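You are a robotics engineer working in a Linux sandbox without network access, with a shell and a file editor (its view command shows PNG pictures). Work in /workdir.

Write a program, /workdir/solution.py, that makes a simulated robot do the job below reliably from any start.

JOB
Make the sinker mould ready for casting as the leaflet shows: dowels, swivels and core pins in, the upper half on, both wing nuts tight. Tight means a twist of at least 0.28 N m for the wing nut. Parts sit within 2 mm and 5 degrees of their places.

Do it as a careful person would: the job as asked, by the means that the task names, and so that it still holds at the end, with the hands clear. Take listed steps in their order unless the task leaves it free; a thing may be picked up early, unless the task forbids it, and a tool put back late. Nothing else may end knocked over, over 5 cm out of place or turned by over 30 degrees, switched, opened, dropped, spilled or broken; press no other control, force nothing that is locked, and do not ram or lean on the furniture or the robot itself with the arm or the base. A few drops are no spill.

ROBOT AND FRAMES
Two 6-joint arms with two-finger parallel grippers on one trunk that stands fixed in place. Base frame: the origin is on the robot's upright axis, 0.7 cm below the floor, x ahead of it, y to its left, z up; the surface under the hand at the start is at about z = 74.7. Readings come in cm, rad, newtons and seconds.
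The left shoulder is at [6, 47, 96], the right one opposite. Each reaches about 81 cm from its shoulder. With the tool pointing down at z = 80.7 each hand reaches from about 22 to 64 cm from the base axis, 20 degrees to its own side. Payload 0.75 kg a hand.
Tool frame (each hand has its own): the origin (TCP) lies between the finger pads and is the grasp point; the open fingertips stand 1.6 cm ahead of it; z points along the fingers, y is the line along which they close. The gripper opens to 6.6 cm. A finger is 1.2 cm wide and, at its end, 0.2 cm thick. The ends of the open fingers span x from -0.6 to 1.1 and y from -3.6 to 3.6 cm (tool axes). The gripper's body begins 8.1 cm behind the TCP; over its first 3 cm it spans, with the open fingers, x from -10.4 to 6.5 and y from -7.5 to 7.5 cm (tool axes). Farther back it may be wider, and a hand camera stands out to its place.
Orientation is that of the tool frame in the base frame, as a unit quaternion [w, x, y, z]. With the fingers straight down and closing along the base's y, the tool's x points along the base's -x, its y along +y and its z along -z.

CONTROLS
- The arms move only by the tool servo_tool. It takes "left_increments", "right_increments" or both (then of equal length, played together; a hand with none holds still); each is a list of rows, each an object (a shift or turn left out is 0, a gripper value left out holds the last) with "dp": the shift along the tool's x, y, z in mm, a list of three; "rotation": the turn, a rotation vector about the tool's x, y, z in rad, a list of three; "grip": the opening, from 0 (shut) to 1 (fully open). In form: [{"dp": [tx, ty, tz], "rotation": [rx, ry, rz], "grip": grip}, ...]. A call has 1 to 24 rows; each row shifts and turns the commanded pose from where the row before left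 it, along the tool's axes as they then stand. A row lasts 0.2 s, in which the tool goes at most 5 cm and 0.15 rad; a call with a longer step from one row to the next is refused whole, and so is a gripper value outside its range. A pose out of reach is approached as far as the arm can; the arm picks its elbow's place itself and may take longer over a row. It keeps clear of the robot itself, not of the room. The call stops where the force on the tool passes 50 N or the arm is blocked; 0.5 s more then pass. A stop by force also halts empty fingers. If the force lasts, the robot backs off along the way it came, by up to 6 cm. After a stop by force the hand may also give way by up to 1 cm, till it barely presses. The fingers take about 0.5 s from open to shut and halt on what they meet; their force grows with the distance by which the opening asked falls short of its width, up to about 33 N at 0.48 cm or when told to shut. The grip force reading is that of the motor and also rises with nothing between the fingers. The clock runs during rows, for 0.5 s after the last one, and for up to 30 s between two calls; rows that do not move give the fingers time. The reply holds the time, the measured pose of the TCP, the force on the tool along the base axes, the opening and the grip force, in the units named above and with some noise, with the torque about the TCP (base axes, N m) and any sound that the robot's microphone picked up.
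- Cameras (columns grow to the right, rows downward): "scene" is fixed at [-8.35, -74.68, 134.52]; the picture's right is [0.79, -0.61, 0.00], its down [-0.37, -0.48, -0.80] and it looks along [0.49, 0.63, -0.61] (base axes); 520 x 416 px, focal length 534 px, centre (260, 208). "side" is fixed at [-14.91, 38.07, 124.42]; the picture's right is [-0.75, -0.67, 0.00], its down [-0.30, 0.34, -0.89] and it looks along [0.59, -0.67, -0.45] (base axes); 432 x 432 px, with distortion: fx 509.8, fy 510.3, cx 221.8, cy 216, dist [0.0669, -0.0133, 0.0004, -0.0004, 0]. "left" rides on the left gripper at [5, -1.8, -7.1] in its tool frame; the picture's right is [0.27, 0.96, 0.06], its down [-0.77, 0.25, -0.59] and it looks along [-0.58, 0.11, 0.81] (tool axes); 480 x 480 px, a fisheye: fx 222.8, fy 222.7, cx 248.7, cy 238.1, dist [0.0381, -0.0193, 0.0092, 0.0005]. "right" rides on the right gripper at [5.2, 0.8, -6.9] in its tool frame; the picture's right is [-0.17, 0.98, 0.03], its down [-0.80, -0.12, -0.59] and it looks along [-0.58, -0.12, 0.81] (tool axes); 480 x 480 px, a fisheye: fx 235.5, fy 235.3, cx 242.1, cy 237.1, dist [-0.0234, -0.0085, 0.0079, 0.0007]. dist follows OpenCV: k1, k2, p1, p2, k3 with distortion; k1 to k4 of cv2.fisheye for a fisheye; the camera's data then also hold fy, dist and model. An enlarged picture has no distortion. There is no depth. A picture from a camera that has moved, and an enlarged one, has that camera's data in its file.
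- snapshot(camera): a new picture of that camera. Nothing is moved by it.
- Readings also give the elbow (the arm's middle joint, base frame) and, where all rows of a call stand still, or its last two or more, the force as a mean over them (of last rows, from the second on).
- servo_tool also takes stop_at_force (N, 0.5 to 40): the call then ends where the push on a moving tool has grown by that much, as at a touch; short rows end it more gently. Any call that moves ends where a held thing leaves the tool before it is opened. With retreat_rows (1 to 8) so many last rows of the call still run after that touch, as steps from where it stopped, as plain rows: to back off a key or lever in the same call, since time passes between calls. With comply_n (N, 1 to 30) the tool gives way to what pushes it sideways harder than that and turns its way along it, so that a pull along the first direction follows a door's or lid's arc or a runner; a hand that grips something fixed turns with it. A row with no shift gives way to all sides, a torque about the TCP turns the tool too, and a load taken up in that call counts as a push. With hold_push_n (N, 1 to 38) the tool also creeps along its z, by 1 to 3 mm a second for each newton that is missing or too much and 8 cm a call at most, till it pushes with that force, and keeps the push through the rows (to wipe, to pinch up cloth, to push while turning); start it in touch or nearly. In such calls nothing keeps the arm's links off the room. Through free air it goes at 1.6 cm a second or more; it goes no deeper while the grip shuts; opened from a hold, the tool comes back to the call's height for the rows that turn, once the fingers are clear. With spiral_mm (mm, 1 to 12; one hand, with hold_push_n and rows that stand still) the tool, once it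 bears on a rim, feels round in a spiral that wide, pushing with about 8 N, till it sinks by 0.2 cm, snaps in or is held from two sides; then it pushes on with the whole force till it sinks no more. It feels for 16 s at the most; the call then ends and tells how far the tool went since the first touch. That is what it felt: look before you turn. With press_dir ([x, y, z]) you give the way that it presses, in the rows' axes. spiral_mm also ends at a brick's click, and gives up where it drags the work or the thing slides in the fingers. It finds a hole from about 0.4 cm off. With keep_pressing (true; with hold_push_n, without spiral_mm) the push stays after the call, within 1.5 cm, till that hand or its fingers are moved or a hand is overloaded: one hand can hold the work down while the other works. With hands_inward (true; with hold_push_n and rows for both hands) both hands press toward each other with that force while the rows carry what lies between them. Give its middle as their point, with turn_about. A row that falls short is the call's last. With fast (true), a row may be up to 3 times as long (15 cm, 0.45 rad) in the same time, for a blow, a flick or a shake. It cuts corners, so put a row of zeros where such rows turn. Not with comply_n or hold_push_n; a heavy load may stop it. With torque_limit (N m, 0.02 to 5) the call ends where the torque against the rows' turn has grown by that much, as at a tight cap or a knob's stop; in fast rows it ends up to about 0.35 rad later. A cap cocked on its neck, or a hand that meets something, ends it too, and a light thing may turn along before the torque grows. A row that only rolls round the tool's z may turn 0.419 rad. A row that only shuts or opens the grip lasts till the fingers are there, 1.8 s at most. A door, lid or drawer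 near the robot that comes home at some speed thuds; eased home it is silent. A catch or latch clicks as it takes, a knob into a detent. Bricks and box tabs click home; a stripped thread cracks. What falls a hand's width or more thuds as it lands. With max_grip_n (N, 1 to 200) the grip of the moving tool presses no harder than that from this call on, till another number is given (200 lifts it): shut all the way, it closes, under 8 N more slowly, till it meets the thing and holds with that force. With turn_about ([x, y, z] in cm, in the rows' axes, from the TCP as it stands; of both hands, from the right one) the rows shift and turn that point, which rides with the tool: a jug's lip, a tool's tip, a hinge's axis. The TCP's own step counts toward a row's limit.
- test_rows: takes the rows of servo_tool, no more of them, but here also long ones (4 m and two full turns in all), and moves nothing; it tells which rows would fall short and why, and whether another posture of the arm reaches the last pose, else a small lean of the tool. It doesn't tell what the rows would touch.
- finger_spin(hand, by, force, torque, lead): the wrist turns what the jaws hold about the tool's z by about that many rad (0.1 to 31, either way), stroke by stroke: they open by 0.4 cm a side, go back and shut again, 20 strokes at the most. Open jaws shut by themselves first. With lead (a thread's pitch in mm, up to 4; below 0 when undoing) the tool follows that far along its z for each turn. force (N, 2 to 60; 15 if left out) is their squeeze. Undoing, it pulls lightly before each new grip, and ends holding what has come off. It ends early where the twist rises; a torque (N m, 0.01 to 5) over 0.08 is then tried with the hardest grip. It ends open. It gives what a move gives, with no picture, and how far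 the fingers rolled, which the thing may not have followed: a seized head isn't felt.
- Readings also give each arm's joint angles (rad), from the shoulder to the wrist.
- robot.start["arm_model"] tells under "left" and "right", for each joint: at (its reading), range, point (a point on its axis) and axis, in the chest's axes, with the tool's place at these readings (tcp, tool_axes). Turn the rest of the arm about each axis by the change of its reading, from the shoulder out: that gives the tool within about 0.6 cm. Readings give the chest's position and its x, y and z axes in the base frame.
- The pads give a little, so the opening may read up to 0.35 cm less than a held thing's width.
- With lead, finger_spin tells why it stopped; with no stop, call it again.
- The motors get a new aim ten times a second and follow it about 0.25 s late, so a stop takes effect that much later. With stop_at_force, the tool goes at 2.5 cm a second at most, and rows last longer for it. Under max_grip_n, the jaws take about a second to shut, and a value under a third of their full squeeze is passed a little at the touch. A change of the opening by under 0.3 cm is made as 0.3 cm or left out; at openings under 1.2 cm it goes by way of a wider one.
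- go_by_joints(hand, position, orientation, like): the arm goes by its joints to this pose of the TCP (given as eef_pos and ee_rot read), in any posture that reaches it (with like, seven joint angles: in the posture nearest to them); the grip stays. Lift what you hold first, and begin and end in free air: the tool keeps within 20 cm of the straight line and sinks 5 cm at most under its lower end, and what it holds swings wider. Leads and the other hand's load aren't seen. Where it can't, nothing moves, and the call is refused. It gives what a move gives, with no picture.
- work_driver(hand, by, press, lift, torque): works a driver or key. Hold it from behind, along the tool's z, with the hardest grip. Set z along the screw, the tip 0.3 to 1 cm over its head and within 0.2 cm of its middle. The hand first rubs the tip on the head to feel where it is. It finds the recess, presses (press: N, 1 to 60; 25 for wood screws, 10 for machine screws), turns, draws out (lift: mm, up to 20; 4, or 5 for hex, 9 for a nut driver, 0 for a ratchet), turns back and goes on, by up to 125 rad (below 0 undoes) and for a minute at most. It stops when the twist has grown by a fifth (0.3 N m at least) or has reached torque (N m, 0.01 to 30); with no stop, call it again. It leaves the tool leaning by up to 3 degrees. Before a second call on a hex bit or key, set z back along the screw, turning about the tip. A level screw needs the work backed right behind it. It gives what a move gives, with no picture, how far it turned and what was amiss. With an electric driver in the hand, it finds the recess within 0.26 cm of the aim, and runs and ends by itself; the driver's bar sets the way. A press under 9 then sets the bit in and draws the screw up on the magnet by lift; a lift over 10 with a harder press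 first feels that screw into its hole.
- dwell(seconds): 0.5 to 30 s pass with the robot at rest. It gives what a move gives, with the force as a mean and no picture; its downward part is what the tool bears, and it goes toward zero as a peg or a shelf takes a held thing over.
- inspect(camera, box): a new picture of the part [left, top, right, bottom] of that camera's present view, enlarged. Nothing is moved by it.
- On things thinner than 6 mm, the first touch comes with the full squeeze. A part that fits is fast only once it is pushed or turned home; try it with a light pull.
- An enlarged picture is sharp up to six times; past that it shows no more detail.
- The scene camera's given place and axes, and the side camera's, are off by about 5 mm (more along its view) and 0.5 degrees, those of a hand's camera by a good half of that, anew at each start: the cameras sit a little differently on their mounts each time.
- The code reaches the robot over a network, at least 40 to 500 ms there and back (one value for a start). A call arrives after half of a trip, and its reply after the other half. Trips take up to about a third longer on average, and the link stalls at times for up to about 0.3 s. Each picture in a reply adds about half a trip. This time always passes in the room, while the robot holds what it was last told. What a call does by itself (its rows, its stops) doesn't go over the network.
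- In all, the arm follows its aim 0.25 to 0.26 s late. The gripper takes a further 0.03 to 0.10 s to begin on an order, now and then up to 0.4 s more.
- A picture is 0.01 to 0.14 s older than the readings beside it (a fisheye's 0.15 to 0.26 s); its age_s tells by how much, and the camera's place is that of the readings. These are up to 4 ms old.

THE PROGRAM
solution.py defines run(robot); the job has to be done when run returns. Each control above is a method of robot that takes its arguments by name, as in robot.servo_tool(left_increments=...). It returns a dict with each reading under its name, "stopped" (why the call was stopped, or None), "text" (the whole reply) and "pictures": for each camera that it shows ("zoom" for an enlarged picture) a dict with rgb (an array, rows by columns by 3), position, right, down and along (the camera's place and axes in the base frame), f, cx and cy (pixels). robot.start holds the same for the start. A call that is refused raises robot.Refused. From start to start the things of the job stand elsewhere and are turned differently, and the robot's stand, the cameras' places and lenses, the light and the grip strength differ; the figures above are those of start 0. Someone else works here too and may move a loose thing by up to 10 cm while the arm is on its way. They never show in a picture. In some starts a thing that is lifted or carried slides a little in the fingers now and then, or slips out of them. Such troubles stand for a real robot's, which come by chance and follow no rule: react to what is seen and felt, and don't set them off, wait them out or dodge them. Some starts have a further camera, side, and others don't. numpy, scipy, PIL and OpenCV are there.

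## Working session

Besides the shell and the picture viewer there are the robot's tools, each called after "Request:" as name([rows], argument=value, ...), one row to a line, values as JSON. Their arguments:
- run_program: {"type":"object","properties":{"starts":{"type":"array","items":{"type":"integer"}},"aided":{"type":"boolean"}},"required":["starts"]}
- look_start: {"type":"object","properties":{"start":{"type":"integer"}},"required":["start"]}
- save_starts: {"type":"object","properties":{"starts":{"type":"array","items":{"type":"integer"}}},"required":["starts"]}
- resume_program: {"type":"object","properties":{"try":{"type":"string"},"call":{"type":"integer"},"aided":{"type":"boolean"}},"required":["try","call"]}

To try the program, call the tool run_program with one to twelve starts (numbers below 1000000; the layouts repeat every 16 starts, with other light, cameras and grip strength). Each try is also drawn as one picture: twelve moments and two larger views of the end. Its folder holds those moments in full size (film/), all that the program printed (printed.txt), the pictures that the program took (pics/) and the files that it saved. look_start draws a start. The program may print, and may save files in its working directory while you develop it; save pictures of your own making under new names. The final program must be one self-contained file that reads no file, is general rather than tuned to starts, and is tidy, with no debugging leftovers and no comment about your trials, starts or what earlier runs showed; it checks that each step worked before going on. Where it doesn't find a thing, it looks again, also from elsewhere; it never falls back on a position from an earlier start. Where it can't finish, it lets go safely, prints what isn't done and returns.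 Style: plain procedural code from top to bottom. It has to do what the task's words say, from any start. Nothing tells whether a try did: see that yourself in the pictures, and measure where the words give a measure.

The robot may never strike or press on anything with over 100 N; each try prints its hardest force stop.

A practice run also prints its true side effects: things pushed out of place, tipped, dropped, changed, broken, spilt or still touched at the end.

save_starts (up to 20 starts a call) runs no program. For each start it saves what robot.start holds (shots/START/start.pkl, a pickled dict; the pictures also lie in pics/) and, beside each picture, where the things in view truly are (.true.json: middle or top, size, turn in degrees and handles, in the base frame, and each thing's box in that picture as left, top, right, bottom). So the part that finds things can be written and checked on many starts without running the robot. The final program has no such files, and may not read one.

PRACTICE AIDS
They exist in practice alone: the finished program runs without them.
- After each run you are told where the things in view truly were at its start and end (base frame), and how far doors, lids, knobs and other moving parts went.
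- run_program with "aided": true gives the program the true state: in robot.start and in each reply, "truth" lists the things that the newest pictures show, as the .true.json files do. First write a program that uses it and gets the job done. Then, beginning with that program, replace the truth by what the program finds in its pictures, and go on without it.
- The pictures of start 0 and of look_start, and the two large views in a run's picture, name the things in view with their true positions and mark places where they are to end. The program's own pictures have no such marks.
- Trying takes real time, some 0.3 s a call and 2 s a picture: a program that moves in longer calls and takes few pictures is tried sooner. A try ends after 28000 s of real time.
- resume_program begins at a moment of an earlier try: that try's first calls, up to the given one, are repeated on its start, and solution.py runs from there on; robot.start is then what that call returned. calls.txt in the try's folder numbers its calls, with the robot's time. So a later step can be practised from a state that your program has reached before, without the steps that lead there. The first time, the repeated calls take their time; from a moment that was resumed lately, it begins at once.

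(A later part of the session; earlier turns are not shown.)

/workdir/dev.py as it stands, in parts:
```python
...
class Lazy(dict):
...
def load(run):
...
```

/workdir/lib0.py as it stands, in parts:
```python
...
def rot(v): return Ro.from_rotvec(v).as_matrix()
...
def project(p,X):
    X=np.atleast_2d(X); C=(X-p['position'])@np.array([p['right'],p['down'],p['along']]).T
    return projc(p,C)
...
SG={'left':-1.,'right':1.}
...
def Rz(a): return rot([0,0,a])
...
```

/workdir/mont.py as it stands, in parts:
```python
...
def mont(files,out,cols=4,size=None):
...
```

Request:
run_program(starts=[0,2,3,5,11,13], aided=true)

```text
start 0: the program ran to its end; ended at 291 s after 252 calls; force stops 0; side effects: none; picture: runs/005_start0/film.png
truly, at the start (base frame, cm): upper mould half middle [39.0, 8.0, 75.5], turned 17.0 degrees; black dowel pin middle [32.4, -3.9, 76.1], turned -64.0 degrees; black dowel pin middle [45.1, -43.2, 76.1], turned -10.0 degrees; brass swivel middle [32.4, -8.0, 75.1], turned 121.0 degrees; brass swivel middle [39.0, 2.5, 75.1], turned -68.0 degrees; brass swivel middle [44.6, -25.8, 75.1], turned 66.0 degrees; red core pin middle [40.9, -30.7, 75.3], turned -97.0 degrees; red core pin middle [33.3, -47.1, 75.3], turned 170.0 degrees; wing nut middle [33.0, -12.7, 75.6], turned 6.0 degrees; wing nut middle [36.2, -41.1, 75.6], turned 156.0 degrees; dowel block middle [47.8, -33.5, 75.3], turned -137.0 degrees; red hook tin middle [36.9, -66.7, 75.5], turned -58.0 degrees; leaflet middle [68.4, -22.9, 87.9], turned -88.0 degrees
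truly, at the end (base frame, cm): upper mould half middle [39.0, 8.0, 75.5], turned 17.0 degrees; black dowel pin middle [32.4, -3.9, 76.1], turned -64.0 degrees; black dowel pin middle [45.1, -43.2, 76.1], turned -10.0 degrees; brass swivel middle [32.4, -8.0, 75.1], turned 121.0 degrees; brass swivel middle [39.0, 2.5, 75.1], turned -68.0 degrees; brass swivel middle [44.6, -25.8, 75.1], turned 66.0 degrees; red core pin middle [40.9, -30.7, 75.3], turned -97.0 degrees; red core pin middle [33.3, -47.1, 75.3], turned 170.0 degrees; wing nut middle [33.0, -12.7, 75.6], turned 6.0 degrees; wing nut middle [36.2, -41.1, 75.6], turned 156.0 degrees; silver thumb nut middle [42.3, 46.3, 75.6], turned -74.0 degrees; red hook tin middle [36.9, -66.7, 75.5], turned -58.0 degrees; silver thumb nut middle [48.7, 45.4, 75.6], turned -74.0 degrees; washer rest middle [51.9, 60.5, 75.3], turned -93.0 degrees; blue jig pack middle [48.3, -68.7, 75.5], turned -37.0 degrees; dowel block middle [47.8, -33.5, 75.3], turned -137.0 degrees
truly, parts that move: white postal box right front ear turns from 90 (shut) to 0 (open) degrees: -0 at the start, -0 to -0 on the way, -0 at the end

start 2: the program ran to its end; ended at 286 s after 185 calls; force stops 0; side effects: none; picture: runs/005_start2/film.png
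truly, at the start (base frame, cm): upper mould half middle [48.6, 26.4, 75.4], turned -140.0 degrees; black dowel pin middle [60.7, 3.3, 76.1], turned 48.0 degrees; black dowel pin middle [34.4, 0.8, 76.1], turned -138.0 degrees; brass swivel middle [34.1, 14.8, 74.9], turned 138.0 degrees; brass swivel middle [36.3, -2.9, 74.9], turned -79.0 degrees; brass swivel middle [32.8, -14.5, 74.9], turned -60.0 degrees; red core pin middle [35.3, -29.4, 75.2], turned 178.0 degrees; red core pin middle [45.3, -14.0, 75.2], turned 77.0 degrees; wing nut middle [42.5, 5.2, 75.5], turned -115.0 degrees; wing nut middle [38.2, 2.2, 75.5], turned 166.0 degrees; dowel block middle [54.6, -18.6, 75.2], turned -125.0 degrees; leaflet middle [77.2, 3.5, 87.7], turned -81.0 degrees
truly, at the end (base frame, cm): upper mould half middle [48.6, 26.4, 75.4], turned -140.0 degrees; black dowel pin middle [60.7, 3.3, 76.1], turned 48.0 degrees; black dowel pin middle [34.4, 0.8, 76.1], turned -138.0 degrees; brass swivel middle [34.1, 14.8, 74.9], turned 138.0 degrees; brass swivel middle [36.3, -2.9, 74.9], turned -79.0 degrees; brass swivel middle [32.8, -14.5, 74.9], turned -60.0 degrees; red core pin middle [35.3, -29.4, 75.2], turned 178.0 degrees; red core pin middle [45.3, -14.0, 75.2], turned 77.0 degrees; wing nut middle [42.5, 5.2, 75.5], turned -115.0 degrees; wing nut middle [38.2, 2.2, 75.5], turned 166.0 degrees; silver thumb nut middle [39.1, 57.2, 75.4], turned -86.0 degrees; silver thumb nut middle [46.0, 58.7, 75.4], turned -89.0 degrees; red hook tin middle [45.8, -58.9, 75.3], turned -36.0 degrees; blue jig pack middle [50.4, -50.6, 75.3], turned -37.0 degrees; white postal box right front ear middle [39.6, -73.4, 74.6], turned to -0.0 degrees (shut 90.0, open 0.0);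 white postal box inner wall middle [50.7, -65.9, 74.6], turned to -0.0 degrees (shut 90.0, open 0.0)
truly, parts that move: white postal box right front ear turns from 90 (shut) to 0 (open) degrees: -0 at the start, -0 to -0 on the way, -0 at the end; white postal box inner wall turns from 90 (shut) to 0 (open) degrees: -0 at the start, -0 to -0 on the way, -0 at the end; white postal box wall top turns from 90 (shut) to 0 (open) degrees: -0 at the start, -0 to -0 on the way, -0 at the end; white postal box front wall turns from 90 (shut) to 0 (open) degrees: -0 at the start, -0 to -0 on the way, -0 at the end

start 3: the program ran to its end; ended at 380 s after 251 calls; force stops 0; side effects: none; picture: runs/005_start3/film.png
truly, at the start (base frame, cm): upper mould half middle [52.2, 28.9, 74.5], turned 14.0 degrees; black dowel pin middle [54.2, -8.2, 75.6], turned -140.0 degrees; black dowel pin middle [44.9, 7.4, 75.1], turned -118.0 degrees; brass swivel middle [46.0, 14.1, 74.0], turned 4.0 degrees; brass swivel middle [37.8, 19.4, 74.0], turned -158.0 degrees; brass swivel middle [59.4, 16.4, 74.0], turned 116.0 degrees; red core pin middle [46.0, -17.4, 74.3], turned 97.0 degrees; red core pin middle [67.1, -31.4, 74.3], turned -178.0 degrees; wing nut middle [40.9, -4.4, 74.6], turned 148.0 degrees; wing nut middle [42.4, -10.8, 74.6], turned 57.0 degrees; dowel block middle [58.9, -17.6, 74.3], turned -92.0 degrees
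truly, at the end (base frame, cm): upper mould half middle [52.2, 28.9, 74.5], turned 14.0 degrees; black dowel pin middle [54.2, -8.2, 75.6], turned -140.0 degrees; black dowel pin middle [44.9, 7.4, 75.1], turned -118.0 degrees; brass swivel middle [46.0, 14.1, 74.0], turned 4.0 degrees; brass swivel middle [37.8, 19.4, 74.0], turned -158.0 degrees; brass swivel middle [59.4, 16.4, 74.0], turned 116.0 degrees; red core pin middle [46.0, -17.4, 74.3], turned 97.0 degrees; red core pin middle [67.1, -31.4, 74.3], turned -178.0 degrees; wing nut middle [40.9, -4.4, 74.6], turned 148.0 degrees; wing nut middle [42.4, -10.8, 74.6], turned 57.0 degrees; red hook tin middle [35.1, -54.5, 74.4], turned -110.0 degrees; white postal box right front ear middle [33.0, -69.9, 73.7], turned to -0.0 degrees (shut 90.0, open 0.0); blue jig pack middle [50.0, -48.6, 74.4], turned -51.0 degrees; white postal box inner wall middle [45.2, -64.5, 73.7], turned to -0.0 degrees (shut 90.0, open 0.0); white postal box wall top middle [44.9, -67.6, 73.7], turned to -0.0 degrees (shut 90.0, open 0.0); white postal box front wall middle [44.5, -70.8, 73.7], turned to -0.0 degrees (shut 90.0, open 0.0)
truly, parts that move: white postal box right front ear turns from 90 (shut) to 0 (open) degrees: -0 at the start, -0 to -0 on the way, -0 at the end; white postal box inner wall turns from 90 (shut) to 0 (open) degrees: -0 at the start, -0 to -0 on the way, -0 at the end; white postal box wall top turns from 90 (shut) to 0 (open) degrees: -0 at the start, -0 to -0 on the way, -0 at the end; white postal box front wall turns from 90 (shut) to 0 (open) degrees: -0 at the start, -0 to -0 on the way, -0 at the end

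start 5: the program ran to its end; ended at 151 s after 112 calls; force stops 0; side effects: none; picture: runs/005_start5/film.png
truly, at the start (base frame, cm): upper mould half middle [43.0, 20.7, 75.5], turned 6.0 degrees; black dowel pin middle [38.8, -2.2, 76.1], turned 74.0 degrees; black dowel pin middle [45.6, -11.8, 76.1], turned 77.0 degrees; brass swivel middle [57.2, 6.7, 75.1], turned 128.0 degrees; brass swivel middle [29.7, 13.6, 75.1], turned 80.0 degrees; brass swivel middle [27.3, -0.2, 75.1], turned -55.0 degrees; red core pin middle [36.5, -31.1, 75.3], turned -159.0 degrees; red core pin middle [35.7, -11.1, 75.3], turned 135.0 degrees; wing nut middle [31.2, 3.8, 75.6], turned -134.0 degrees; wing nut middle [52.2, 13.8, 75.6], turned 131.0 degrees; dowel block middle [52.5, -17.9, 75.3], turned -76.0 degrees
truly, at the end (base frame, cm): upper mould half middle [43.0, 20.7, 75.5], turned 6.0 degrees; black dowel pin middle [38.8, -2.2, 76.1], turned 74.0 degrees; black dowel pin middle [45.6, -11.8, 76.1], turned 77.0 degrees; brass swivel middle [57.2, 6.7, 75.1], turned 128.0 degrees; brass swivel middle [29.7, 13.6, 75.1], turned 80.0 degrees; brass swivel middle [27.3, -0.2, 75.1], turned -55.0 degrees; red core pin middle [36.5, -31.1, 75.3], turned -159.0 degrees; red core pin middle [35.7, -11.1, 75.3], turned 135.0 degrees; wing nut middle [31.2, 3.8, 75.6], turned -134.0 degrees; wing nut middle [52.2, 13.8, 75.6], turned 131.0 degrees; silver thumb nut middle [38.6, 59.6, 75.6], turned -67.0 degrees; red hook tin middle [41.5, -59.3, 75.6], turned -93.0 degrees; white postal box right front ear middle [38.0, -73.0, 74.8], turned to -0.0 degrees (shut 90.0, open 0.0); white postal box inner wall middle [49.1, -65.6, 74.8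], turned to -0.0 degrees (shut 90.0, open 0.0); white postal box wall top middle [49.3, -68.7, 74.8], turned to -0.0 degrees (shut 90.0, open 0.0); blue jig pack middle [57.5, -50.1, 75.5], turned 59.0 degrees
truly, parts that move: white postal box right front ear turns from 90 (shut) to 0 (open) degrees: -0 at the start, -0 to -0 on the way, -0 at the end; white postal box inner wall turns from 90 (shut) to 0 (open) degrees: -0 at the start, -0 to -0 on the way, -0 at the end; white postal box wall top turns from 90 (shut) to 0 (open) degrees: -0 at the start, -0 to -0 on the way, -0 at the end; white postal box front wall turns from 90 (shut) to 0 (open) degrees: -0 at the start, -0 to -0 on the way, -0 at the end

start 11: the program ran to its end; ended at 379 s after 257 calls; force stops 0; side effects: none; picture: runs/005_start11/film.png
truly, at the start (base frame, cm): upper mould half middle [39.0, 36.6, 74.9], turned 149.0 degrees; black dowel pin middle [34.3, 16.3, 76.1], turned -10.0 degrees; black dowel pin middle [33.0, -0.2, 75.5], turned -73.0 degrees; brass swivel middle [26.0, -2.7, 74.4], turned -12.0 degrees; brass swivel middle [39.1, -4.1, 74.4], turned 127.0 degrees; brass swivel middle [24.9, 34.7, 74.4], turned 135.0 degrees; red core pin middle [47.9, -18.7, 74.7], turned 167.0 degrees; red core pin middle [38.4, -22.5, 74.7], turned 121.0 degrees; wing nut middle [30.0, 23.6, 75.0], turned 137.0 degrees; wing nut middle [46.0, 11.5, 75.0], turned 82.0 degrees; dowel block middle [47.2, -3.3, 74.7], turned -56.0 degrees; leaflet middle [64.1, 8.1, 87.2], turned -77.0 degrees
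truly, at the end (base frame, cm): upper mould half middle [39.0, 36.6, 74.9], turned 149.0 degrees; black dowel pin middle [34.3, 16.3, 76.1], turned -10.0 degrees; black dowel pin middle [33.0, -0.2, 75.5], turned -73.0 degrees; brass swivel middle [26.0, -2.7, 74.4], turned -12.0 degrees; brass swivel middle [39.1, -4.1, 74.4], turned 127.0 degrees; brass swivel middle [24.9, 34.7, 74.4], turned 135.0 degrees; red core pin middle [47.9, -18.7, 74.7], turned 167.0 degrees; red core pin middle [38.4, -22.5, 74.7], turned 121.0 degrees; wing nut middle [30.0, 23.6, 75.0], turned 137.0 degrees; wing nut middle [46.0, 11.5, 75.0], turned 82.0 degrees; white postal box inner wall middle [43.0, -58.1, 74.1], turned to -0.0 degrees (shut 90.0, open 0.0); white postal box wall top middle [44.4, -60.9, 74.1], turned to -0.0 degrees (shut 90.0, open 0.0); red hook tin middle [35.8, -35.2, 74.7], turned -50.0 degrees; blue jig pack middle [46.9, -44.7, 74.8], turned -17.0 degrees; silver thumb nut middle [30.1, 70.9, 74.9], turned -23.0 degrees; white postal box right front ear middle [35.6, -69.2, 74.1], turned to -0.0 degrees (shut 90.0, open 0.0)
truly, parts that move: white postal box inner wall turns from 90 (shut) to 0 (open) degrees: -0 at the start, -0 to -0 on the way, -0 at the end; white postal box wall top turns from 90 (shut) to 0 (open) degrees: -0 at the start, -0 to -0 on the way, -0 at the end; white postal box right front ear turns from 90 (shut) to 0 (open) degrees: -0 at the start, -0 to -0 on the way, -0 at the end; white postal box front wall turns from 90 (shut) to 0 (open) degrees: -0 at the start, -0 to -0 on the way, -0 at the end

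start 13: the program ran to its end; ended at 355 s after 256 calls; force stops 0; side effects: none; picture: runs/005_start13/film.png
truly, at the start (base frame, cm): upper mould half middle [24.0, 4.9, 74.8], turned 55.0 degrees; black dowel pin middle [31.6, 2.2, 75.4], turned -99.0 degrees; black dowel pin middle [33.8, -11.7, 75.4], turned 43.0 degrees; brass swivel middle [39.5, -16.7, 74.3], turned -137.0 degrees; brass swivel middle [50.9, 0.0, 74.3], turned 169.0 degrees; brass swivel middle [39.9, -24.1, 74.3], turned -103.0 degrees; red core pin middle [32.2, -32.8, 74.6], turned 21.0 degrees; red core pin middle [25.6, -5.9, 74.6], turned -80.0 degrees; wing nut middle [46.0, 7.9, 74.9], turned -133.0 degrees; wing nut middle [35.7, -18.1, 74.9], turned 93.0 degrees; dowel block middle [47.0, -16.2, 74.6], turned -39.0 degrees; leaflet middle [67.9, 7.0, 87.2], turned -88.0 degrees
truly, at the end (base frame, cm): upper mould half middle [24.0, 4.9, 74.8], turned 55.0 degrees; black dowel pin middle [31.6, 2.2, 75.4], turned -99.0 degrees; black dowel pin middle [33.8, -11.7, 75.4], turned 43.0 degrees; brass swivel middle [39.5, -16.7, 74.3], turned -137.0 degrees; brass swivel middle [50.9, 0.0, 74.3], turned 169.0 degrees; brass swivel middle [39.9, -24.1, 74.3], turned -103.0 degrees; red core pin middle [32.2, -32.8, 74.6], turned 21.0 degrees; red core pin middle [25.6, -5.9, 74.6], turned -80.0 degrees; wing nut middle [46.0, 7.9, 74.9], turned -133.0 degrees; wing nut middle [35.7, -18.1, 74.9], turned 93.0 degrees; silver thumb nut middle [29.8, 57.0, 74.9], turned -67.0 degrees; red hook tin middle [35.3, -49.9, 74.8], turned -87.0 degrees; silver thumb nut middle [23.7, 57.5, 74.9], turned -21.0 degrees; blue jig pack middle [48.0, -49.8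, 74.7], turned 46.0 degrees; washer rest middle [29.9, 74.4, 74.6], turned -80.0 degrees; white postal box right front ear middle [36.8, -74.3, 74.1], turned to -0.0 degrees (shut 90.0, open 0.0)
truly, parts that move: white postal box right front ear turns from 90 (shut) to 0 (open) degrees: -0 at the start, -0 to -0 on the way, -0 at the end; white postal box inner wall turns from 90 (shut) to 0 (open) degrees: 0 at the start, 0 to 0 on the way, 0 at the end; white postal box wall top turns from 90 (shut) to 0 (open) degrees: -0 at the start, -0 to -0 on the way, -0 at the end; white postal box front wall turns from 90 (shut) to 0 (open) degrees: -0 at the start, -0 to -0 on the way, -0 at the end
```

```bash
cd /workdir && cat > t1.py <<'E'
import dev,pickle; from lib0 import *; from mont import mont
R=pickle.load(open('rough.pkl','rb')); ims=[]
for i in (3,):
    L=dev.load(f'runs/005_start{i}'); M,s,z0=R[i]
    p=[e[3]['pictures']['zoom'] for e in L if e[1]=='inspect'][0]
    for dz in (2.4,0.6):
        k=50; X,Y=np.meshgrid(np.arange(-13*k,13*k)/k,np.arange(5*k,-8*k,-1)/k)
        P=np.stack([M[0]+Y*s,M[1]-X*s,0*X+z0+dz*s],-1).reshape(-1,3)
        uv=project(p,P).reshape(X.shape+(2,)).astype(np.float32)
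        ims.append(cv2.remap(p['rgb'][:,:,::-1],uv[...,0],uv[...,1],cv2.INTER_CUBIC))
mont(ims,'tmp/a.png',1)
L=dev.load('runs/005_start13'); Z=[e[3]['pictures']['zoom']['file'] for e in L if e[1]=='inspect']
mont(Z[0:2]+Z[2::4][:10],'tmp/b.png',4,400)
E
python3 t1.py
```

```text
(no output)
```

View /workdir/tmp/a.png

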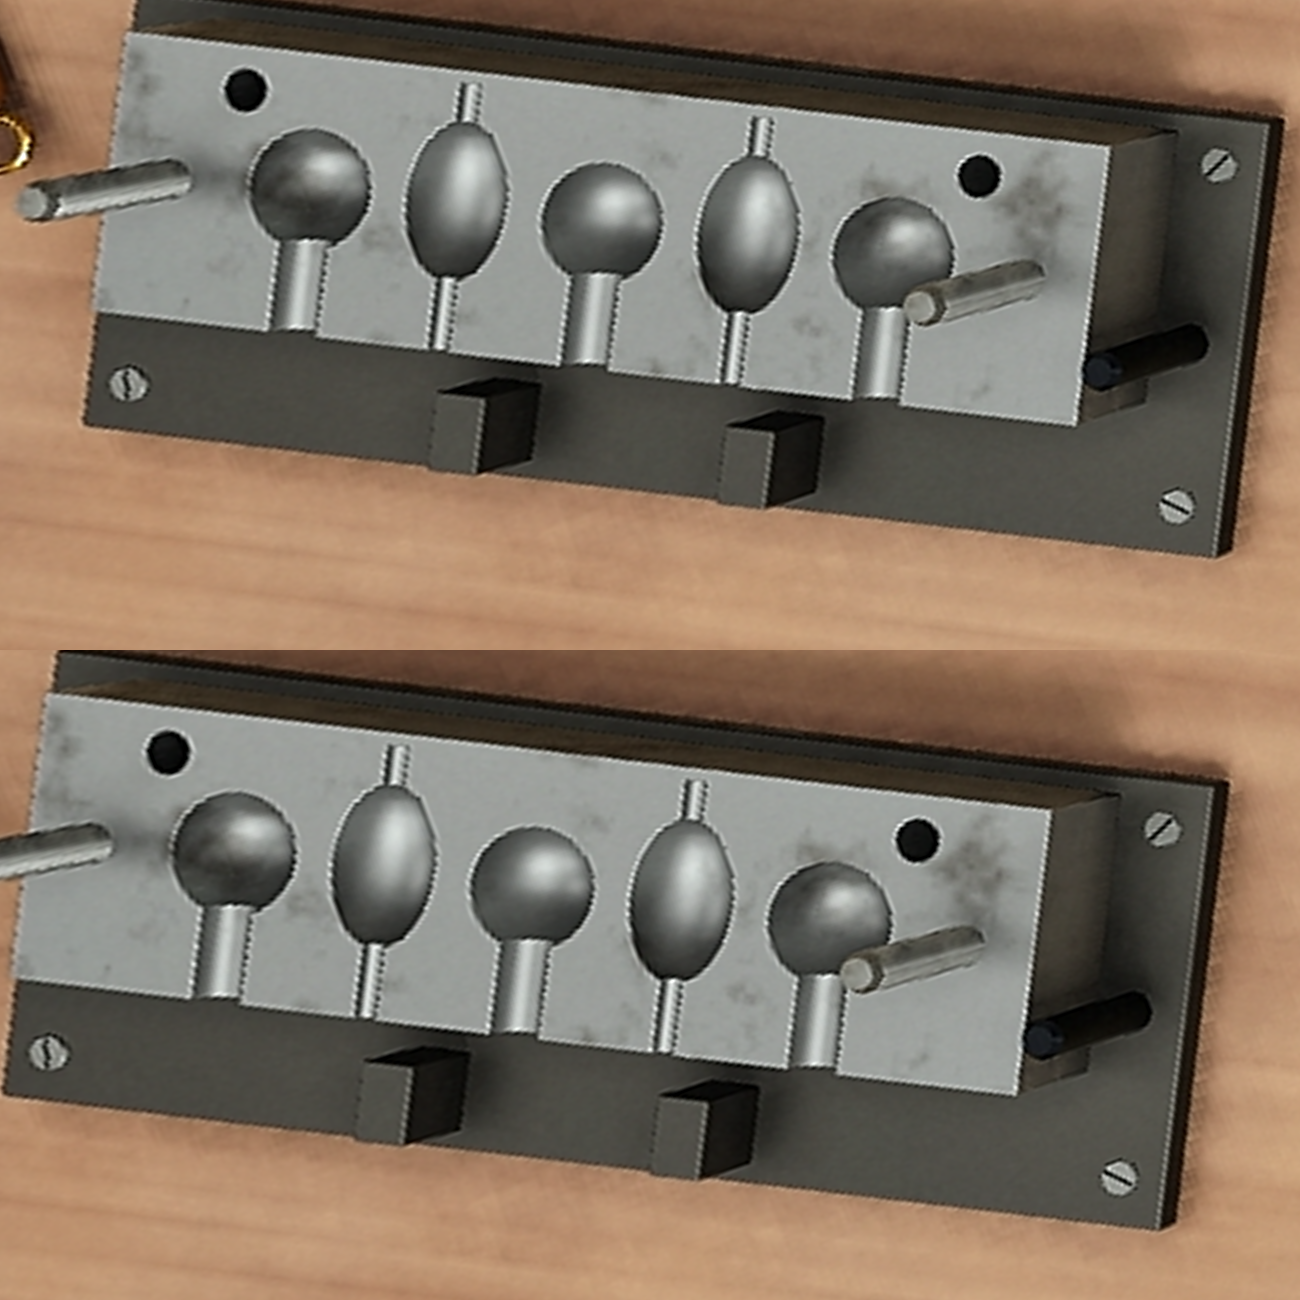

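View /workdir/tmp/b.png

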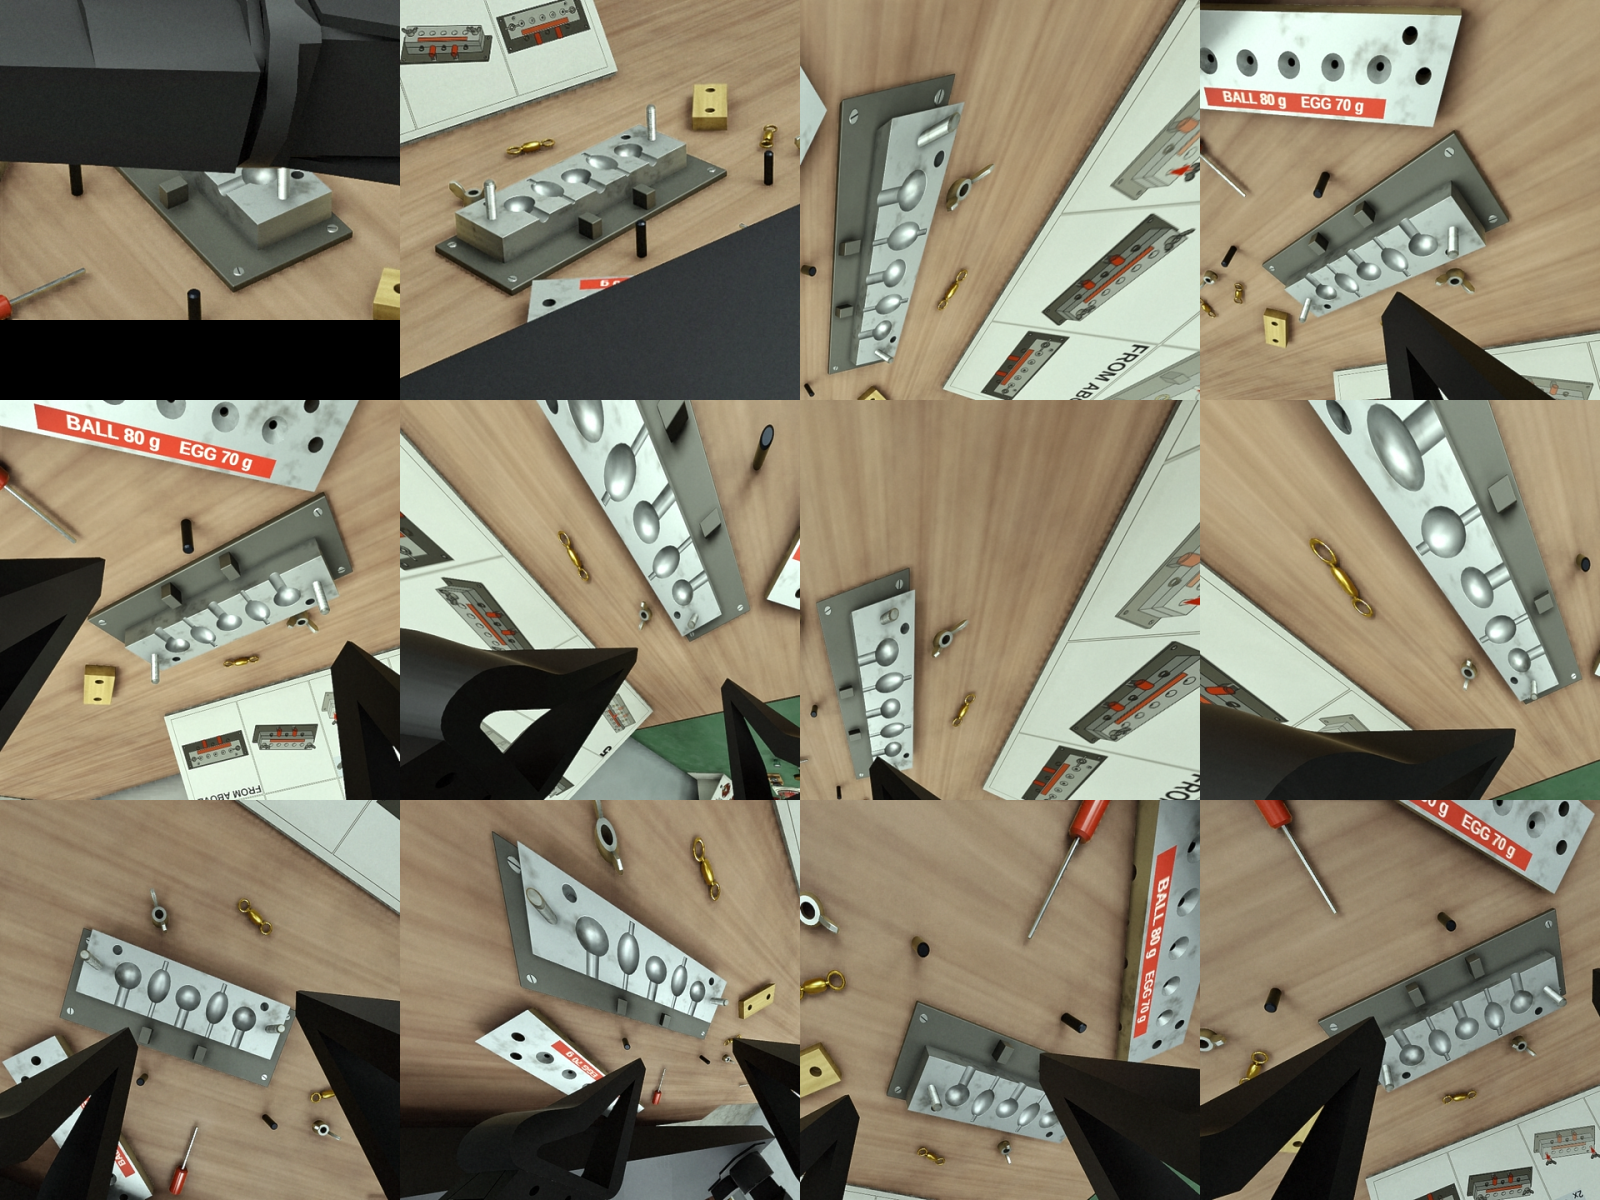

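```bash
cd /workdir && cat > vis0.py <<'E'
from lib0 import *
from scipy import ndimage as ndi
def frame(R=np.eye(3),p=(0,0,0)):
    T=np.eye(4); T[:3,:3]=R; T[:3,3]=p; return T
inv=np.linalg.inv
def apply(T,P): return P@T[:3,:3].T+T[:3,3]
def view(p):
    R=np.array([p['right'],p['down'],p['along']]).T; u,_,v=np.linalg.svd(R)
    rgb=p['rgb']
    return dict(rgb=rgb,img=np.sqrt(rgb.astype(np.float32)+4)*16,T=frame(u@v,p['position']),f=p['f'],c=np.array([p['cx'],p['cy']])-.5,blur={})
def pix(v,C): return C[...,:2]/np.maximum(C[...,2:],1e-3)*v['f']+v['c']
def blurred(v,s):
    if s not in v['blur']: v['blur'][s]=cv2.GaussianBlur(v['img'],(0,0),s)
    return v['blur'][s]
def sample(img,uv):
    uv=uv.astype(np.float32); return cv2.remap(img,uv[...,0],uv[...,1],cv2.INTER_LINEAR,borderMode=cv2.BORDER_REPLICATE)
def line(a,b,n,sign=0):
    a=np.array(a,float); b=np.array(b,float); t=(np.arange(n)+.5)[:,None]/n
    return np.hstack([a+(b-a)*t,np.tile((b-a)/np.linalg.norm(b-a),(n,1)),np.full((n,1),sign)])
def arc(c,rx,ry,n,a0=0,a1=2*np.pi,sign=0):
    t=a0+(a1-a0)*(np.arange(n)+.5)/n
    return np.stack([c[0]+rx*np.cos(t),c[1]+ry*np.sin(t),c[2]+0*t,-rx*np.sin(t),ry*np.cos(t),0*t,sign+0*t],1)
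def hidden(P,eye,lo,hi):
    d=eye-P; d=np.where(abs(d)<1e-9,1e-9,d); a=(np.array(lo)+.02-P)/d; b=(np.array(hi)-.02-P)/d
    return np.maximum(np.minimum(a,b).max(1),0)<np.minimum(np.maximum(a,b).min(1),1)
G=dict(W=2.8,bx=5.8,by=.15,br=1.2,ex=2.9,ey=.2,ea=1.,eb=1.6,hx=7.35,hy=1.9,hr=.42,sx=8.5,sy=0,sr=.4,sh=3.4,g1=.47,g2=.23,px=11.6,pf=-5.75,pb=3.25,pz=-1.8,cx=10.75,cf=-4.75,cb=2.3,cr=.36,cz=-1.75,rw=.47,r0=-5.15,r1=-3.65,rz=-.7,st=.33)
def mould(eye,G=G,vis=True):
    g=type('g',(),G); W=g.W; E=[line([9.7,W,0],[-9.7,W,0],40)]
    for s in (-1,1):
        E+=[line([9.8*s,-2.7*s,0],[9.8*s,2.7*s,0],14),arc([g.hx*s,g.hy,0],g.hr,g.hr,16,sign=-1)]
        for a,b in ((.6,2.55),(3.25,5.2),(6.4,9.7)): E+=[line([a*s,-W,0],[b*s,-W,0],6)]
        for t in (-1,1):
            E+=[arc([g.ex*s,g.ey,0],g.ea,g.eb,14,np.pi/2*t+.3,np.pi/2*t+np.pi-.3,-1),line([g.ex*s+g.g2*t,-2.1-.6*t,0],[g.ex*s+g.g2*t,-2.1+.6*t,0],5,-1),line([g.ex*s+g.g2*t,2.2-.3*t,0],[g.ex*s+g.g2*t,2.2+.3*t,0],3,-1)]
            E+=[line([g.ex*s+g.rw*t,-5,g.rz],[g.ex*s+g.rw*t,-3.8,g.rz],3),line([g.ex*s-.4,[0,g.r0,g.r1][t],g.rz],[g.ex*s+.4,[0,g.r0,g.r1][t],g.rz],2)]
            c=np.array([g.sx*s,g.sy,0]); d=(eye-c)*[1,1,0]; a=np.arctan2(d[1],d[0])+t*np.arccos(min(1,.4/np.linalg.norm(d))); c=c+g.sr*np.array([np.cos(a),np.sin(a),0])
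            E+=[line(c+[0,0,.3],c+[0,0,3.],6)]
        E+=[arc([g.sx*s,g.sy,g.sh],g.st,g.st,8)]
        E+=[line([g.px*s,-5.6,g.pz],[g.px*s,3.1,g.pz],10),arc([g.cx*s,g.cf,g.cz],g.cr,g.cr,10,sign=1),arc([g.cx*s,g.cb,g.cz],g.cr,g.cr,10,sign=1)]
    for x in (-g.bx,0,g.bx):
        E+=[arc([x,g.by,0],g.br,g.br,26,-np.pi/2+.5,1.5*np.pi-.5,-1)]+[line([x+g.g1*t,-1.9-.8*t,0],[x+g.g1*t,-1.9+.8*t,0],6,-1) for t in (-1,1)]
    E+=[line([-11.4,g.pf,g.pz],[11.4,g.pf,g.pz],24)]
    E=np.vstack(E)
    keep=~hidden(E[:,:3],eye,[-9.95,-2.95,-1.8],[9.95,2.95,0])
    return E[keep] if vis else (E,keep)
def trace(v,T,E):
    C=apply(T,E[:,:3]); uv=pix(v,C); t=pix(v,apply(T,E[:,:3]+.01*E[:,3:6]))-uv; t/=np.linalg.norm(t,axis=1)[:,None]+1e-12
    return C,uv,np.stack([t[:,1],-t[:,0]],1)
def edges(v,uv,n,sign,reach):
    step=max(1.,round(reach/10)); k=np.arange(-int(reach/step)-2,int(reach/step)+3)*step
    S=sample(blurred(v,.7*step),uv[:,None]+n[:,None]*k[None,:,None]); d=(S[:,2:]-S[:,:-2])/2
    m=np.sqrt((d**2).mean(2)); m=np.where(sign[:,None]*d.mean(2)<0,0,m)
    a,b,c=m[:,:-2],m[:,1:-1],m[:,2:]; peak=(b>=a)&(b>c)
    off=k[2:-2]+step*.5*(a-c)/np.minimum(a-2*b+c,-1e-6)*peak
    j=np.argmax(peak*b/(b+8)*np.exp(-(off/reach)**2),1); i=np.arange(len(uv))
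    H,W=v['img'].shape[:2]; ok=(uv>2).all(1)&(uv<[W-3,H-3]).all(1)
    return off[i,j],b[i,j]*peak[i,j]*ok,ok
def fit(v,T,outline,reaches=(12,8,6,4,3,2,2),info=None):
    T0=T
    for reach in reaches:
        E=outline(inv(T)[:3,3]); C,uv,n=trace(v,T,E); off,st,ok=edges(v,uv,n,E[:,6],reach); goal=uv+n*off[:,None]
        w0=st**2/(st**2+16)
        for it in range(4):
            C=apply(T,E[:,:3]); r=((goal-pix(v,C))*n).sum(1)
            g=(np.c_[n,-(n*C[:,:2]).sum(1)/C[:,2]]*v['f']/C[:,2:])@T[:3,:3]; J=np.c_[g,np.cross(E[:,:3],g)]
            w=w0/(1+(r/(reach*(.6,.4,.25,.2)[it]))**2)**2
            H=J.T@(J*w[:,None]); x=np.linalg.solve(H+np.diag([1,1,1,300,300,300.])*reach**2,J.T@(w*r)); T=T@frame(rot(x[3:]),x[:3])
    return T,((abs(r)<1)&(st>3)).sum()/max(ok.sum(),1),ok.mean()
def field(v,s):
    g=blurred(v,max(.7,s*.4)); gx=cv2.Sobel(g,cv2.CV_32F,1,0)/8; gy=cv2.Sobel(g,cv2.CV_32F,0,1)/8
    a=(gx*gx-gy*gy).mean(2); b=(2*gx*gy).mean(2); m=np.hypot(a,b)+(4/max(1,s*.4))**2
    return cv2.GaussianBlur(np.dstack([a/m,b/m]),(0,0),s)
def search(v,poses,outline,radius,step):
    F=field(v,step*.7)[::step,::step]; F=F[...,0]+1j*F[...,1]; k=int(radius/step); F=np.pad(F,2*k+2); best=[]
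    Wn=np.lib.stride_tricks.sliding_window_view(F,(2*k+1,2*k+1))
    for T in poses:
        E=outline(inv(T)[:3,3]); C,uv,n=trace(v,T,E); ij=np.clip(np.round(uv/step).astype(int)+k+2,0,np.array(Wn.shape[1::-1])-1)
        z=((n[:,0]-1j*n[:,1])**2).astype(np.complex64); S=np.tensordot(z,Wn[ij[:,1],ij[:,0]],1).real/len(E)
        j,i=np.unravel_index(S.argmax(),S.shape); c=pix(v,T[:3,3]); ray=np.append((c+(np.array([i,j])-k)*step-v['c'])/v['f'],1)
        T=T.copy(); T[:3,3]=ray*(T[:3,3]@T[:3,2])/(ray@T[:3,2]); best.append((S.max(),T))
    return sorted(best,key=lambda b:-b[0])
def draw(v,T,outline,im=None,col=(255,0,255),k=1):
    im=cv2.resize(v['rgb'][:,:,::-1],None,fx=k,fy=k,interpolation=cv2.INTER_CUBIC) if im is None else im
    for u in pix(v,apply(T,outline(inv(T)[:3,3])[:,:3])):
        if abs(u).max()<5000: cv2.circle(im,tuple(np.round(((u+.5)*k-.5)*16).astype(int).tolist()),12,col,-1,cv2.LINE_AA,4)
    return im
E
cat > t2.py <<'E'
import dev,pickle,time; from vis0 import *; from mont import mont
R=pickle.load(open('rough.pkl','rb')); D=[]; ims=[]
for i in (0,2,3,5,11,13):
    L=dev.load(f'runs/005_start{i}'); M,s,z0=R[i]; yaw=None; out=[]; t0=time.time()
    for e in L:
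        if 'time_s' in e[3]: st=e[3]
        if e[1]!='inspect' or 'refused' in e[3]: continue
        p=e[3]['pictures']['zoom']; v=view(p); cam=e[2]['camera']; Tc=v['T'].copy(); Tc[:3,3]/=s
        ys=np.radians(np.arange(-24,25,3)) if yaw is None else yaw+np.radians([-6,-3,0,3,6])
        tl=[(0,0,0)] if cam not in SG else [(0,0,0),(.06,0,0),(-.06,0,0),(0,.06,0),(0,-.06,0)]
        poses=[inv(frame(rot(t)@Tc[:3,:3],Tc[:3,3]))@frame(Rz(y-np.pi/2),(M+[0,0,dz])/s) for y in ys for t in tl for dz in ((0,) if cam not in SG else (-1,0,1))]
        res=[fit(v,T,mould) for sc,T in search(v,poses,mould,50,4)[:4]]
        T,q,o=max(res,key=lambda r:r[1]); T,q,o=fit(v,T,mould)
        if cam not in SG and q>.5: W=Tc@T; yaw=np.arctan2(W[1,1],W[0,1]); M=W[:3,3]*s; M=M+(M-v['T'][:3,3])*(z0+2.4*s-M[2])/(M[2]-v['T'][2,3])
        out.append(round(q,2)); D.append(dict(i=i,cam=cam,p=dict(p),T=T,q=q,o=o,st=st,s=s,z0=z0))
        if i==11: ims.append(draw(v,T,mould))
    print(i,M,yaw,np.array(out),time.time()-t0)
pickle.dump(D,open('fits.pkl','wb')); mont(ims[::8],'tmp/a.png',3)
E
python3 t2.py
```

```text
0 [ 46.13 -12.89  76.95] -0.050536681935484135 [0.71 0.72 0.47 0.75 0.74 0.8  0.77 0.51 0.77 0.76 0.75 0.74 0.77 0.4  0.61 0.73 0.54 0.53 0.74 0.59 0.69 0.62 0.74 0.82 0.87 0.69 0.81 0.86 0.78 0.77 0.85 0.86 0.84 0.8  0.78 0.82 0.8  0.85 0.8
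 0.8  0.91 0.84 0.92 0.8  0.48 0.77] 9.904067039489746
2 [50.78  1.22 77.06] 0.0774136043645567 [0.73 0.69 0.87 0.84 0.76 0.9  0.86 0.9  0.71 0.87 0.9  0.85 0.69 0.92 0.88 0.66 0.77 0.81 0.93 0.71 0.77 0.82 0.86 0.75 0.77 0.75 0.74 0.69 0.7  0.87 0.69 0.75] 6.372568845748901
3 [56.42  4.3  75.95] -0.11905667010495558 [0.81 0.23 0.78 0.87 0.8  0.68 0.85 0.7  0.79 0.87 0.76 0.76 0.8  0.67 0.74 0.32 0.73 0.84 0.78 0.82 0.86 0.76 0.82 0.88 0.77 0.72 0.7  0.87 0.88 0.79 0.8  0.78 0.74 0.41 0.8  0.3  0.84 0.6  0.73
 0.72 0.78 0.73 0.76 0.9  0.9  0.88] 8.95998215675354
5 [50.05  3.73 76.99] 0.0624214472552834 [0.71 0.61 0.58 0.77 0.84 0.84 0.9  0.65 0.79 0.69 0.73 0.8  0.57 0.82 0.81 0.81 0.86 0.81] 3.4836418628692627
11 [41.24 19.05 76.41] 0.16221050446249505 [0.62 0.63 0.81 0.48 0.34 0.84 0.73 0.55 0.8  0.48 0.73 0.77 0.44 0.85 0.84 0.34 0.77 0.48 0.78 0.78 0.18 0.63 0.22 0.87 0.66 0.82 0.79 0.36 0.41 0.78 0.73 0.75 0.73 0.78 0.56 0.69 0.33 0.64 0.47
 0.8  0.82 0.37 0.27 0.67 0.29 0.74] 11.104380369186401
13 [42.06  0.99 76.2 ] 0.18075901782051712 [0.18 0.7  0.79 0.84 0.75 0.77 0.78 0.78 0.75 0.62 0.74 0.75 0.86 0.76 0.92 0.81 0.87 0.79 0.82 0.86 0.81 0.45 0.86 0.79 0.87 0.87 0.86 0.67 0.82 0.62 0.88 0.8  0.81 0.82 0.68 0.68 0.79 0.78 0.78
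 0.77 0.79 0.83 0.89 0.85 0.83 0.88] 11.017950534820557
```

View /workdir/tmp/a.png

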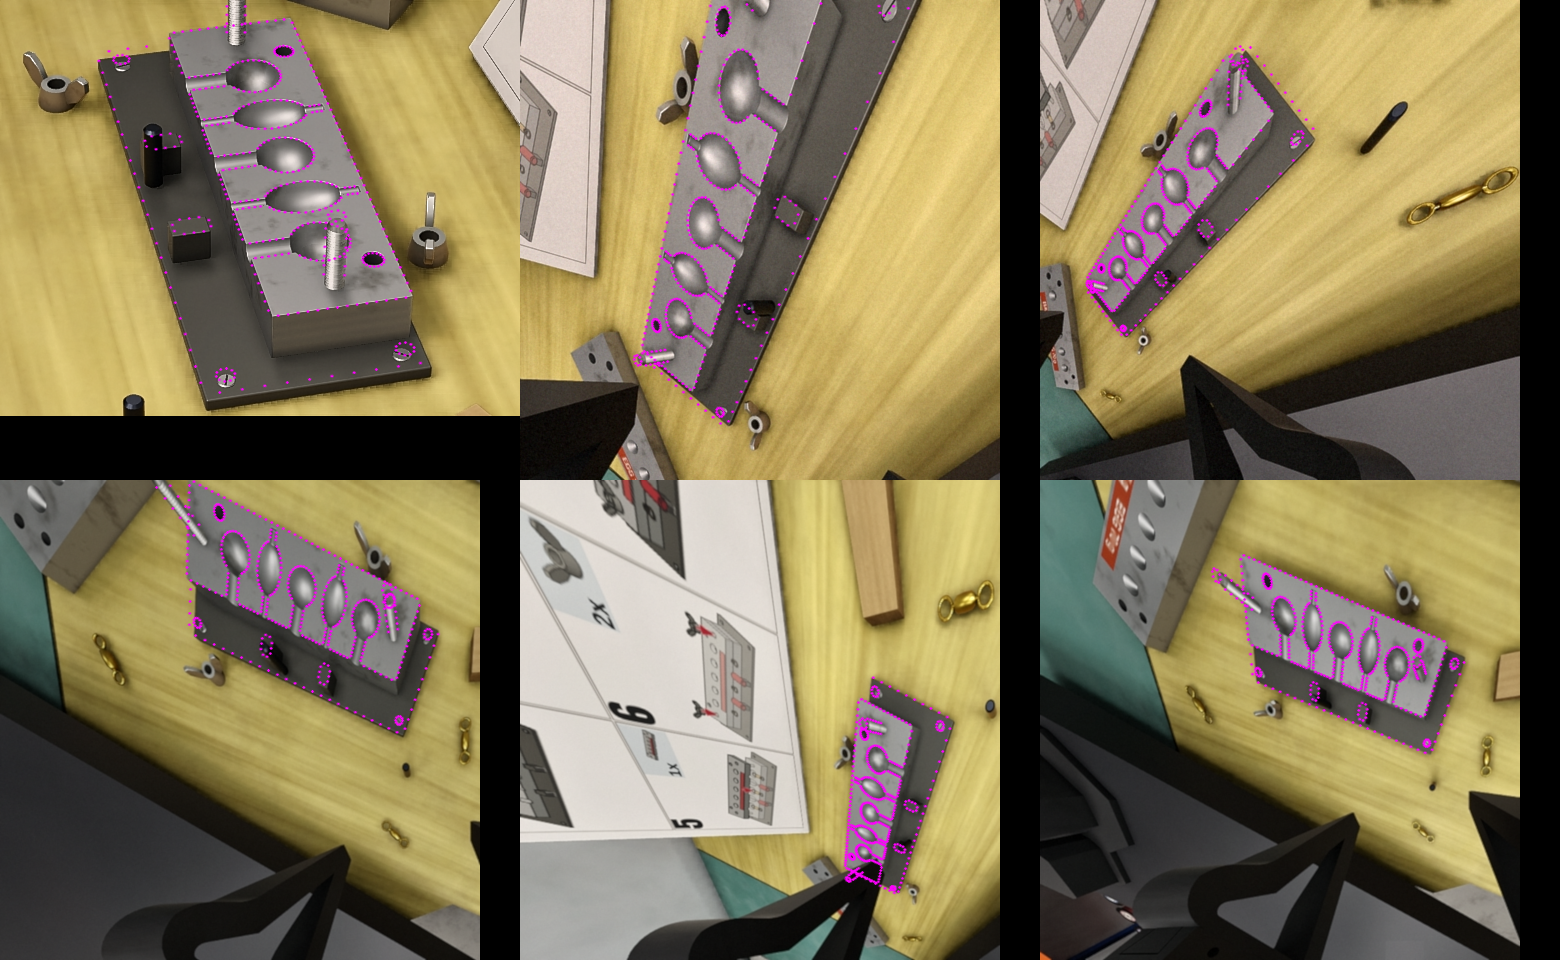

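```bash
cd /workdir && cat > t3.py <<'E'
import dev,pickle,time; from vis0 import *; from mont import mont
D=pickle.load(open('fits.pkl','rb'))
keys=list(G)
def step(DD,G,reach):
    A=np.zeros((len(keys),)*2); b=np.zeros(len(keys)); qs=[]
    for d in DD:
        v=view(dev.Lazy(d['p'])); T,q,o=fit(v,d['T'],lambda e:mould(e,G),(reach,3,2)); d['T']=T; d['q']=q; qs.append(q)
        eye=inv(T)[:3,3]; E,keep=mould(eye,G,False); E=E[keep]; C,uv,n=trace(v,T,E); r,st,ok=edges(v,uv,n,E[:,6],reach)
        g=(np.c_[n,-(n*C[:,:2]).sum(1)/C[:,2]]*v['f']/C[:,2:])@T[:3,:3]; J=np.c_[g,np.cross(E[:,:3],g)]
        K=np.array([((mould(eye,{**G,k:G[k]+.001},False)[0][keep]-E)[:,:3]*g).sum(1)/.001 for k in keys]).T
        w=st**2/(st**2+16)/(1+(r/reach/.4)**2)**2; P=np.linalg.solve(J.T@(J*w[:,None]),(J*w[:,None]).T)
        K=K-J@(P@K); r=r-J@(P@r); A+=K.T@(K*w[:,None]); b+=K.T@(w*r)
    x=np.linalg.solve(A+np.eye(len(keys)),b)
    for k,dx in zip(keys,x): G[k]+=dx
    return np.mean(qs)
G.update(pz=-2.,cz=-1.95,sh=3.2)
DD=[d for d in D if d['q']>.6 and d['p']['f']/d['T'][2,3]>14]; print(len(DD))
for reach in (6,5,4,3,3,2,2): print(step(DD[::2],G,reach))
print({k:round(float(v),3) for k,v in G.items()})
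for i in (0,2,3,11,13):
    g=dict(G)
    for reach in (3,2): step([d for d in DD if d['i']==i],g,reach)
    print(i,np.array(list(g.values())))
pickle.dump(G,open('G.pkl','wb'))
E
python3 t3.py
```

```text
44
0.7795926247157304
0.8751511561092865
0.8964827341200053
0.9002649909580362
0.9015193238317778
0.9035597624651047
0.9048130283172703
{'W': 2.812, 'bx': 5.797, 'by': 0.094, 'br': 1.191, 'ex': 2.898, 'ey': 0.2, 'ea': 0.999, 'eb': 1.585, 'hx': 7.295, 'hy': 1.903, 'hr': 0.402, 'sx': 8.495, 'sy': -0.012, 'sr': 0.399, 'sh': 3.134, 'g1': 0.486, 'g2': 0.231, 'px': 11.585, 'pf': -5.796, 'pb': 3.25, 'pz': -2.232, 'cx': 10.703, 'cf': -4.803, 'cb': 2.217, 'cr': 0.335, 'cz': -2.156, 'rw': 0.481, 'r0': -5.4, 'r1': -3.83, 'rz': -0.747, 'st': 0.298}
0 [ 2.82  5.8   0.1   1.19  2.9   0.2   1.    1.58  7.3   1.91  0.39  8.5  -0.01  0.39  3.13  0.48  0.24 11.57 -5.8   3.25 -2.24 10.69 -4.81  2.22  0.34 -2.16  0.5  -5.4  -3.84 -0.74  0.3 ]
2 [ 2.81  5.79  0.1   1.19  2.9   0.2   1.    1.58  7.3   1.9   0.39  8.49 -0.01  0.4   3.13  0.49  0.23 11.58 -5.79  3.25 -2.23 10.7  -4.81  2.22  0.34 -2.15  0.48 -5.4  -3.83 -0.74  0.29]
3 [ 2.81  5.8   0.1   1.19  2.9   0.2   1.    1.58  7.29  1.9   0.4   8.49 -0.01  0.4   3.15  0.49  0.23 11.57 -5.8   3.25 -2.21 10.7  -4.81  2.2   0.33 -2.12  0.48 -5.39 -3.84 -0.75  0.3 ]
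11 [ 2.81  5.8   0.09  1.19  2.9   0.2   1.    1.59  7.3   1.9   0.4   8.5  -0.01  0.4   3.14  0.49  0.24 11.58 -5.79  3.25 -2.24 10.71 -4.8   2.23  0.33 -2.16  0.48 -5.4  -3.84 -0.75  0.29]
13 [ 2.81  5.8   0.09  1.2   2.9   0.2   1.    1.59  7.3   1.9   0.41  8.5   0.    0.41  3.13  0.49  0.23 11.63 -5.77  3.25 -2.27 10.72 -4.8   2.22  0.33 -2.17  0.48 -5.39 -3.83 -0.76  0.29]
```

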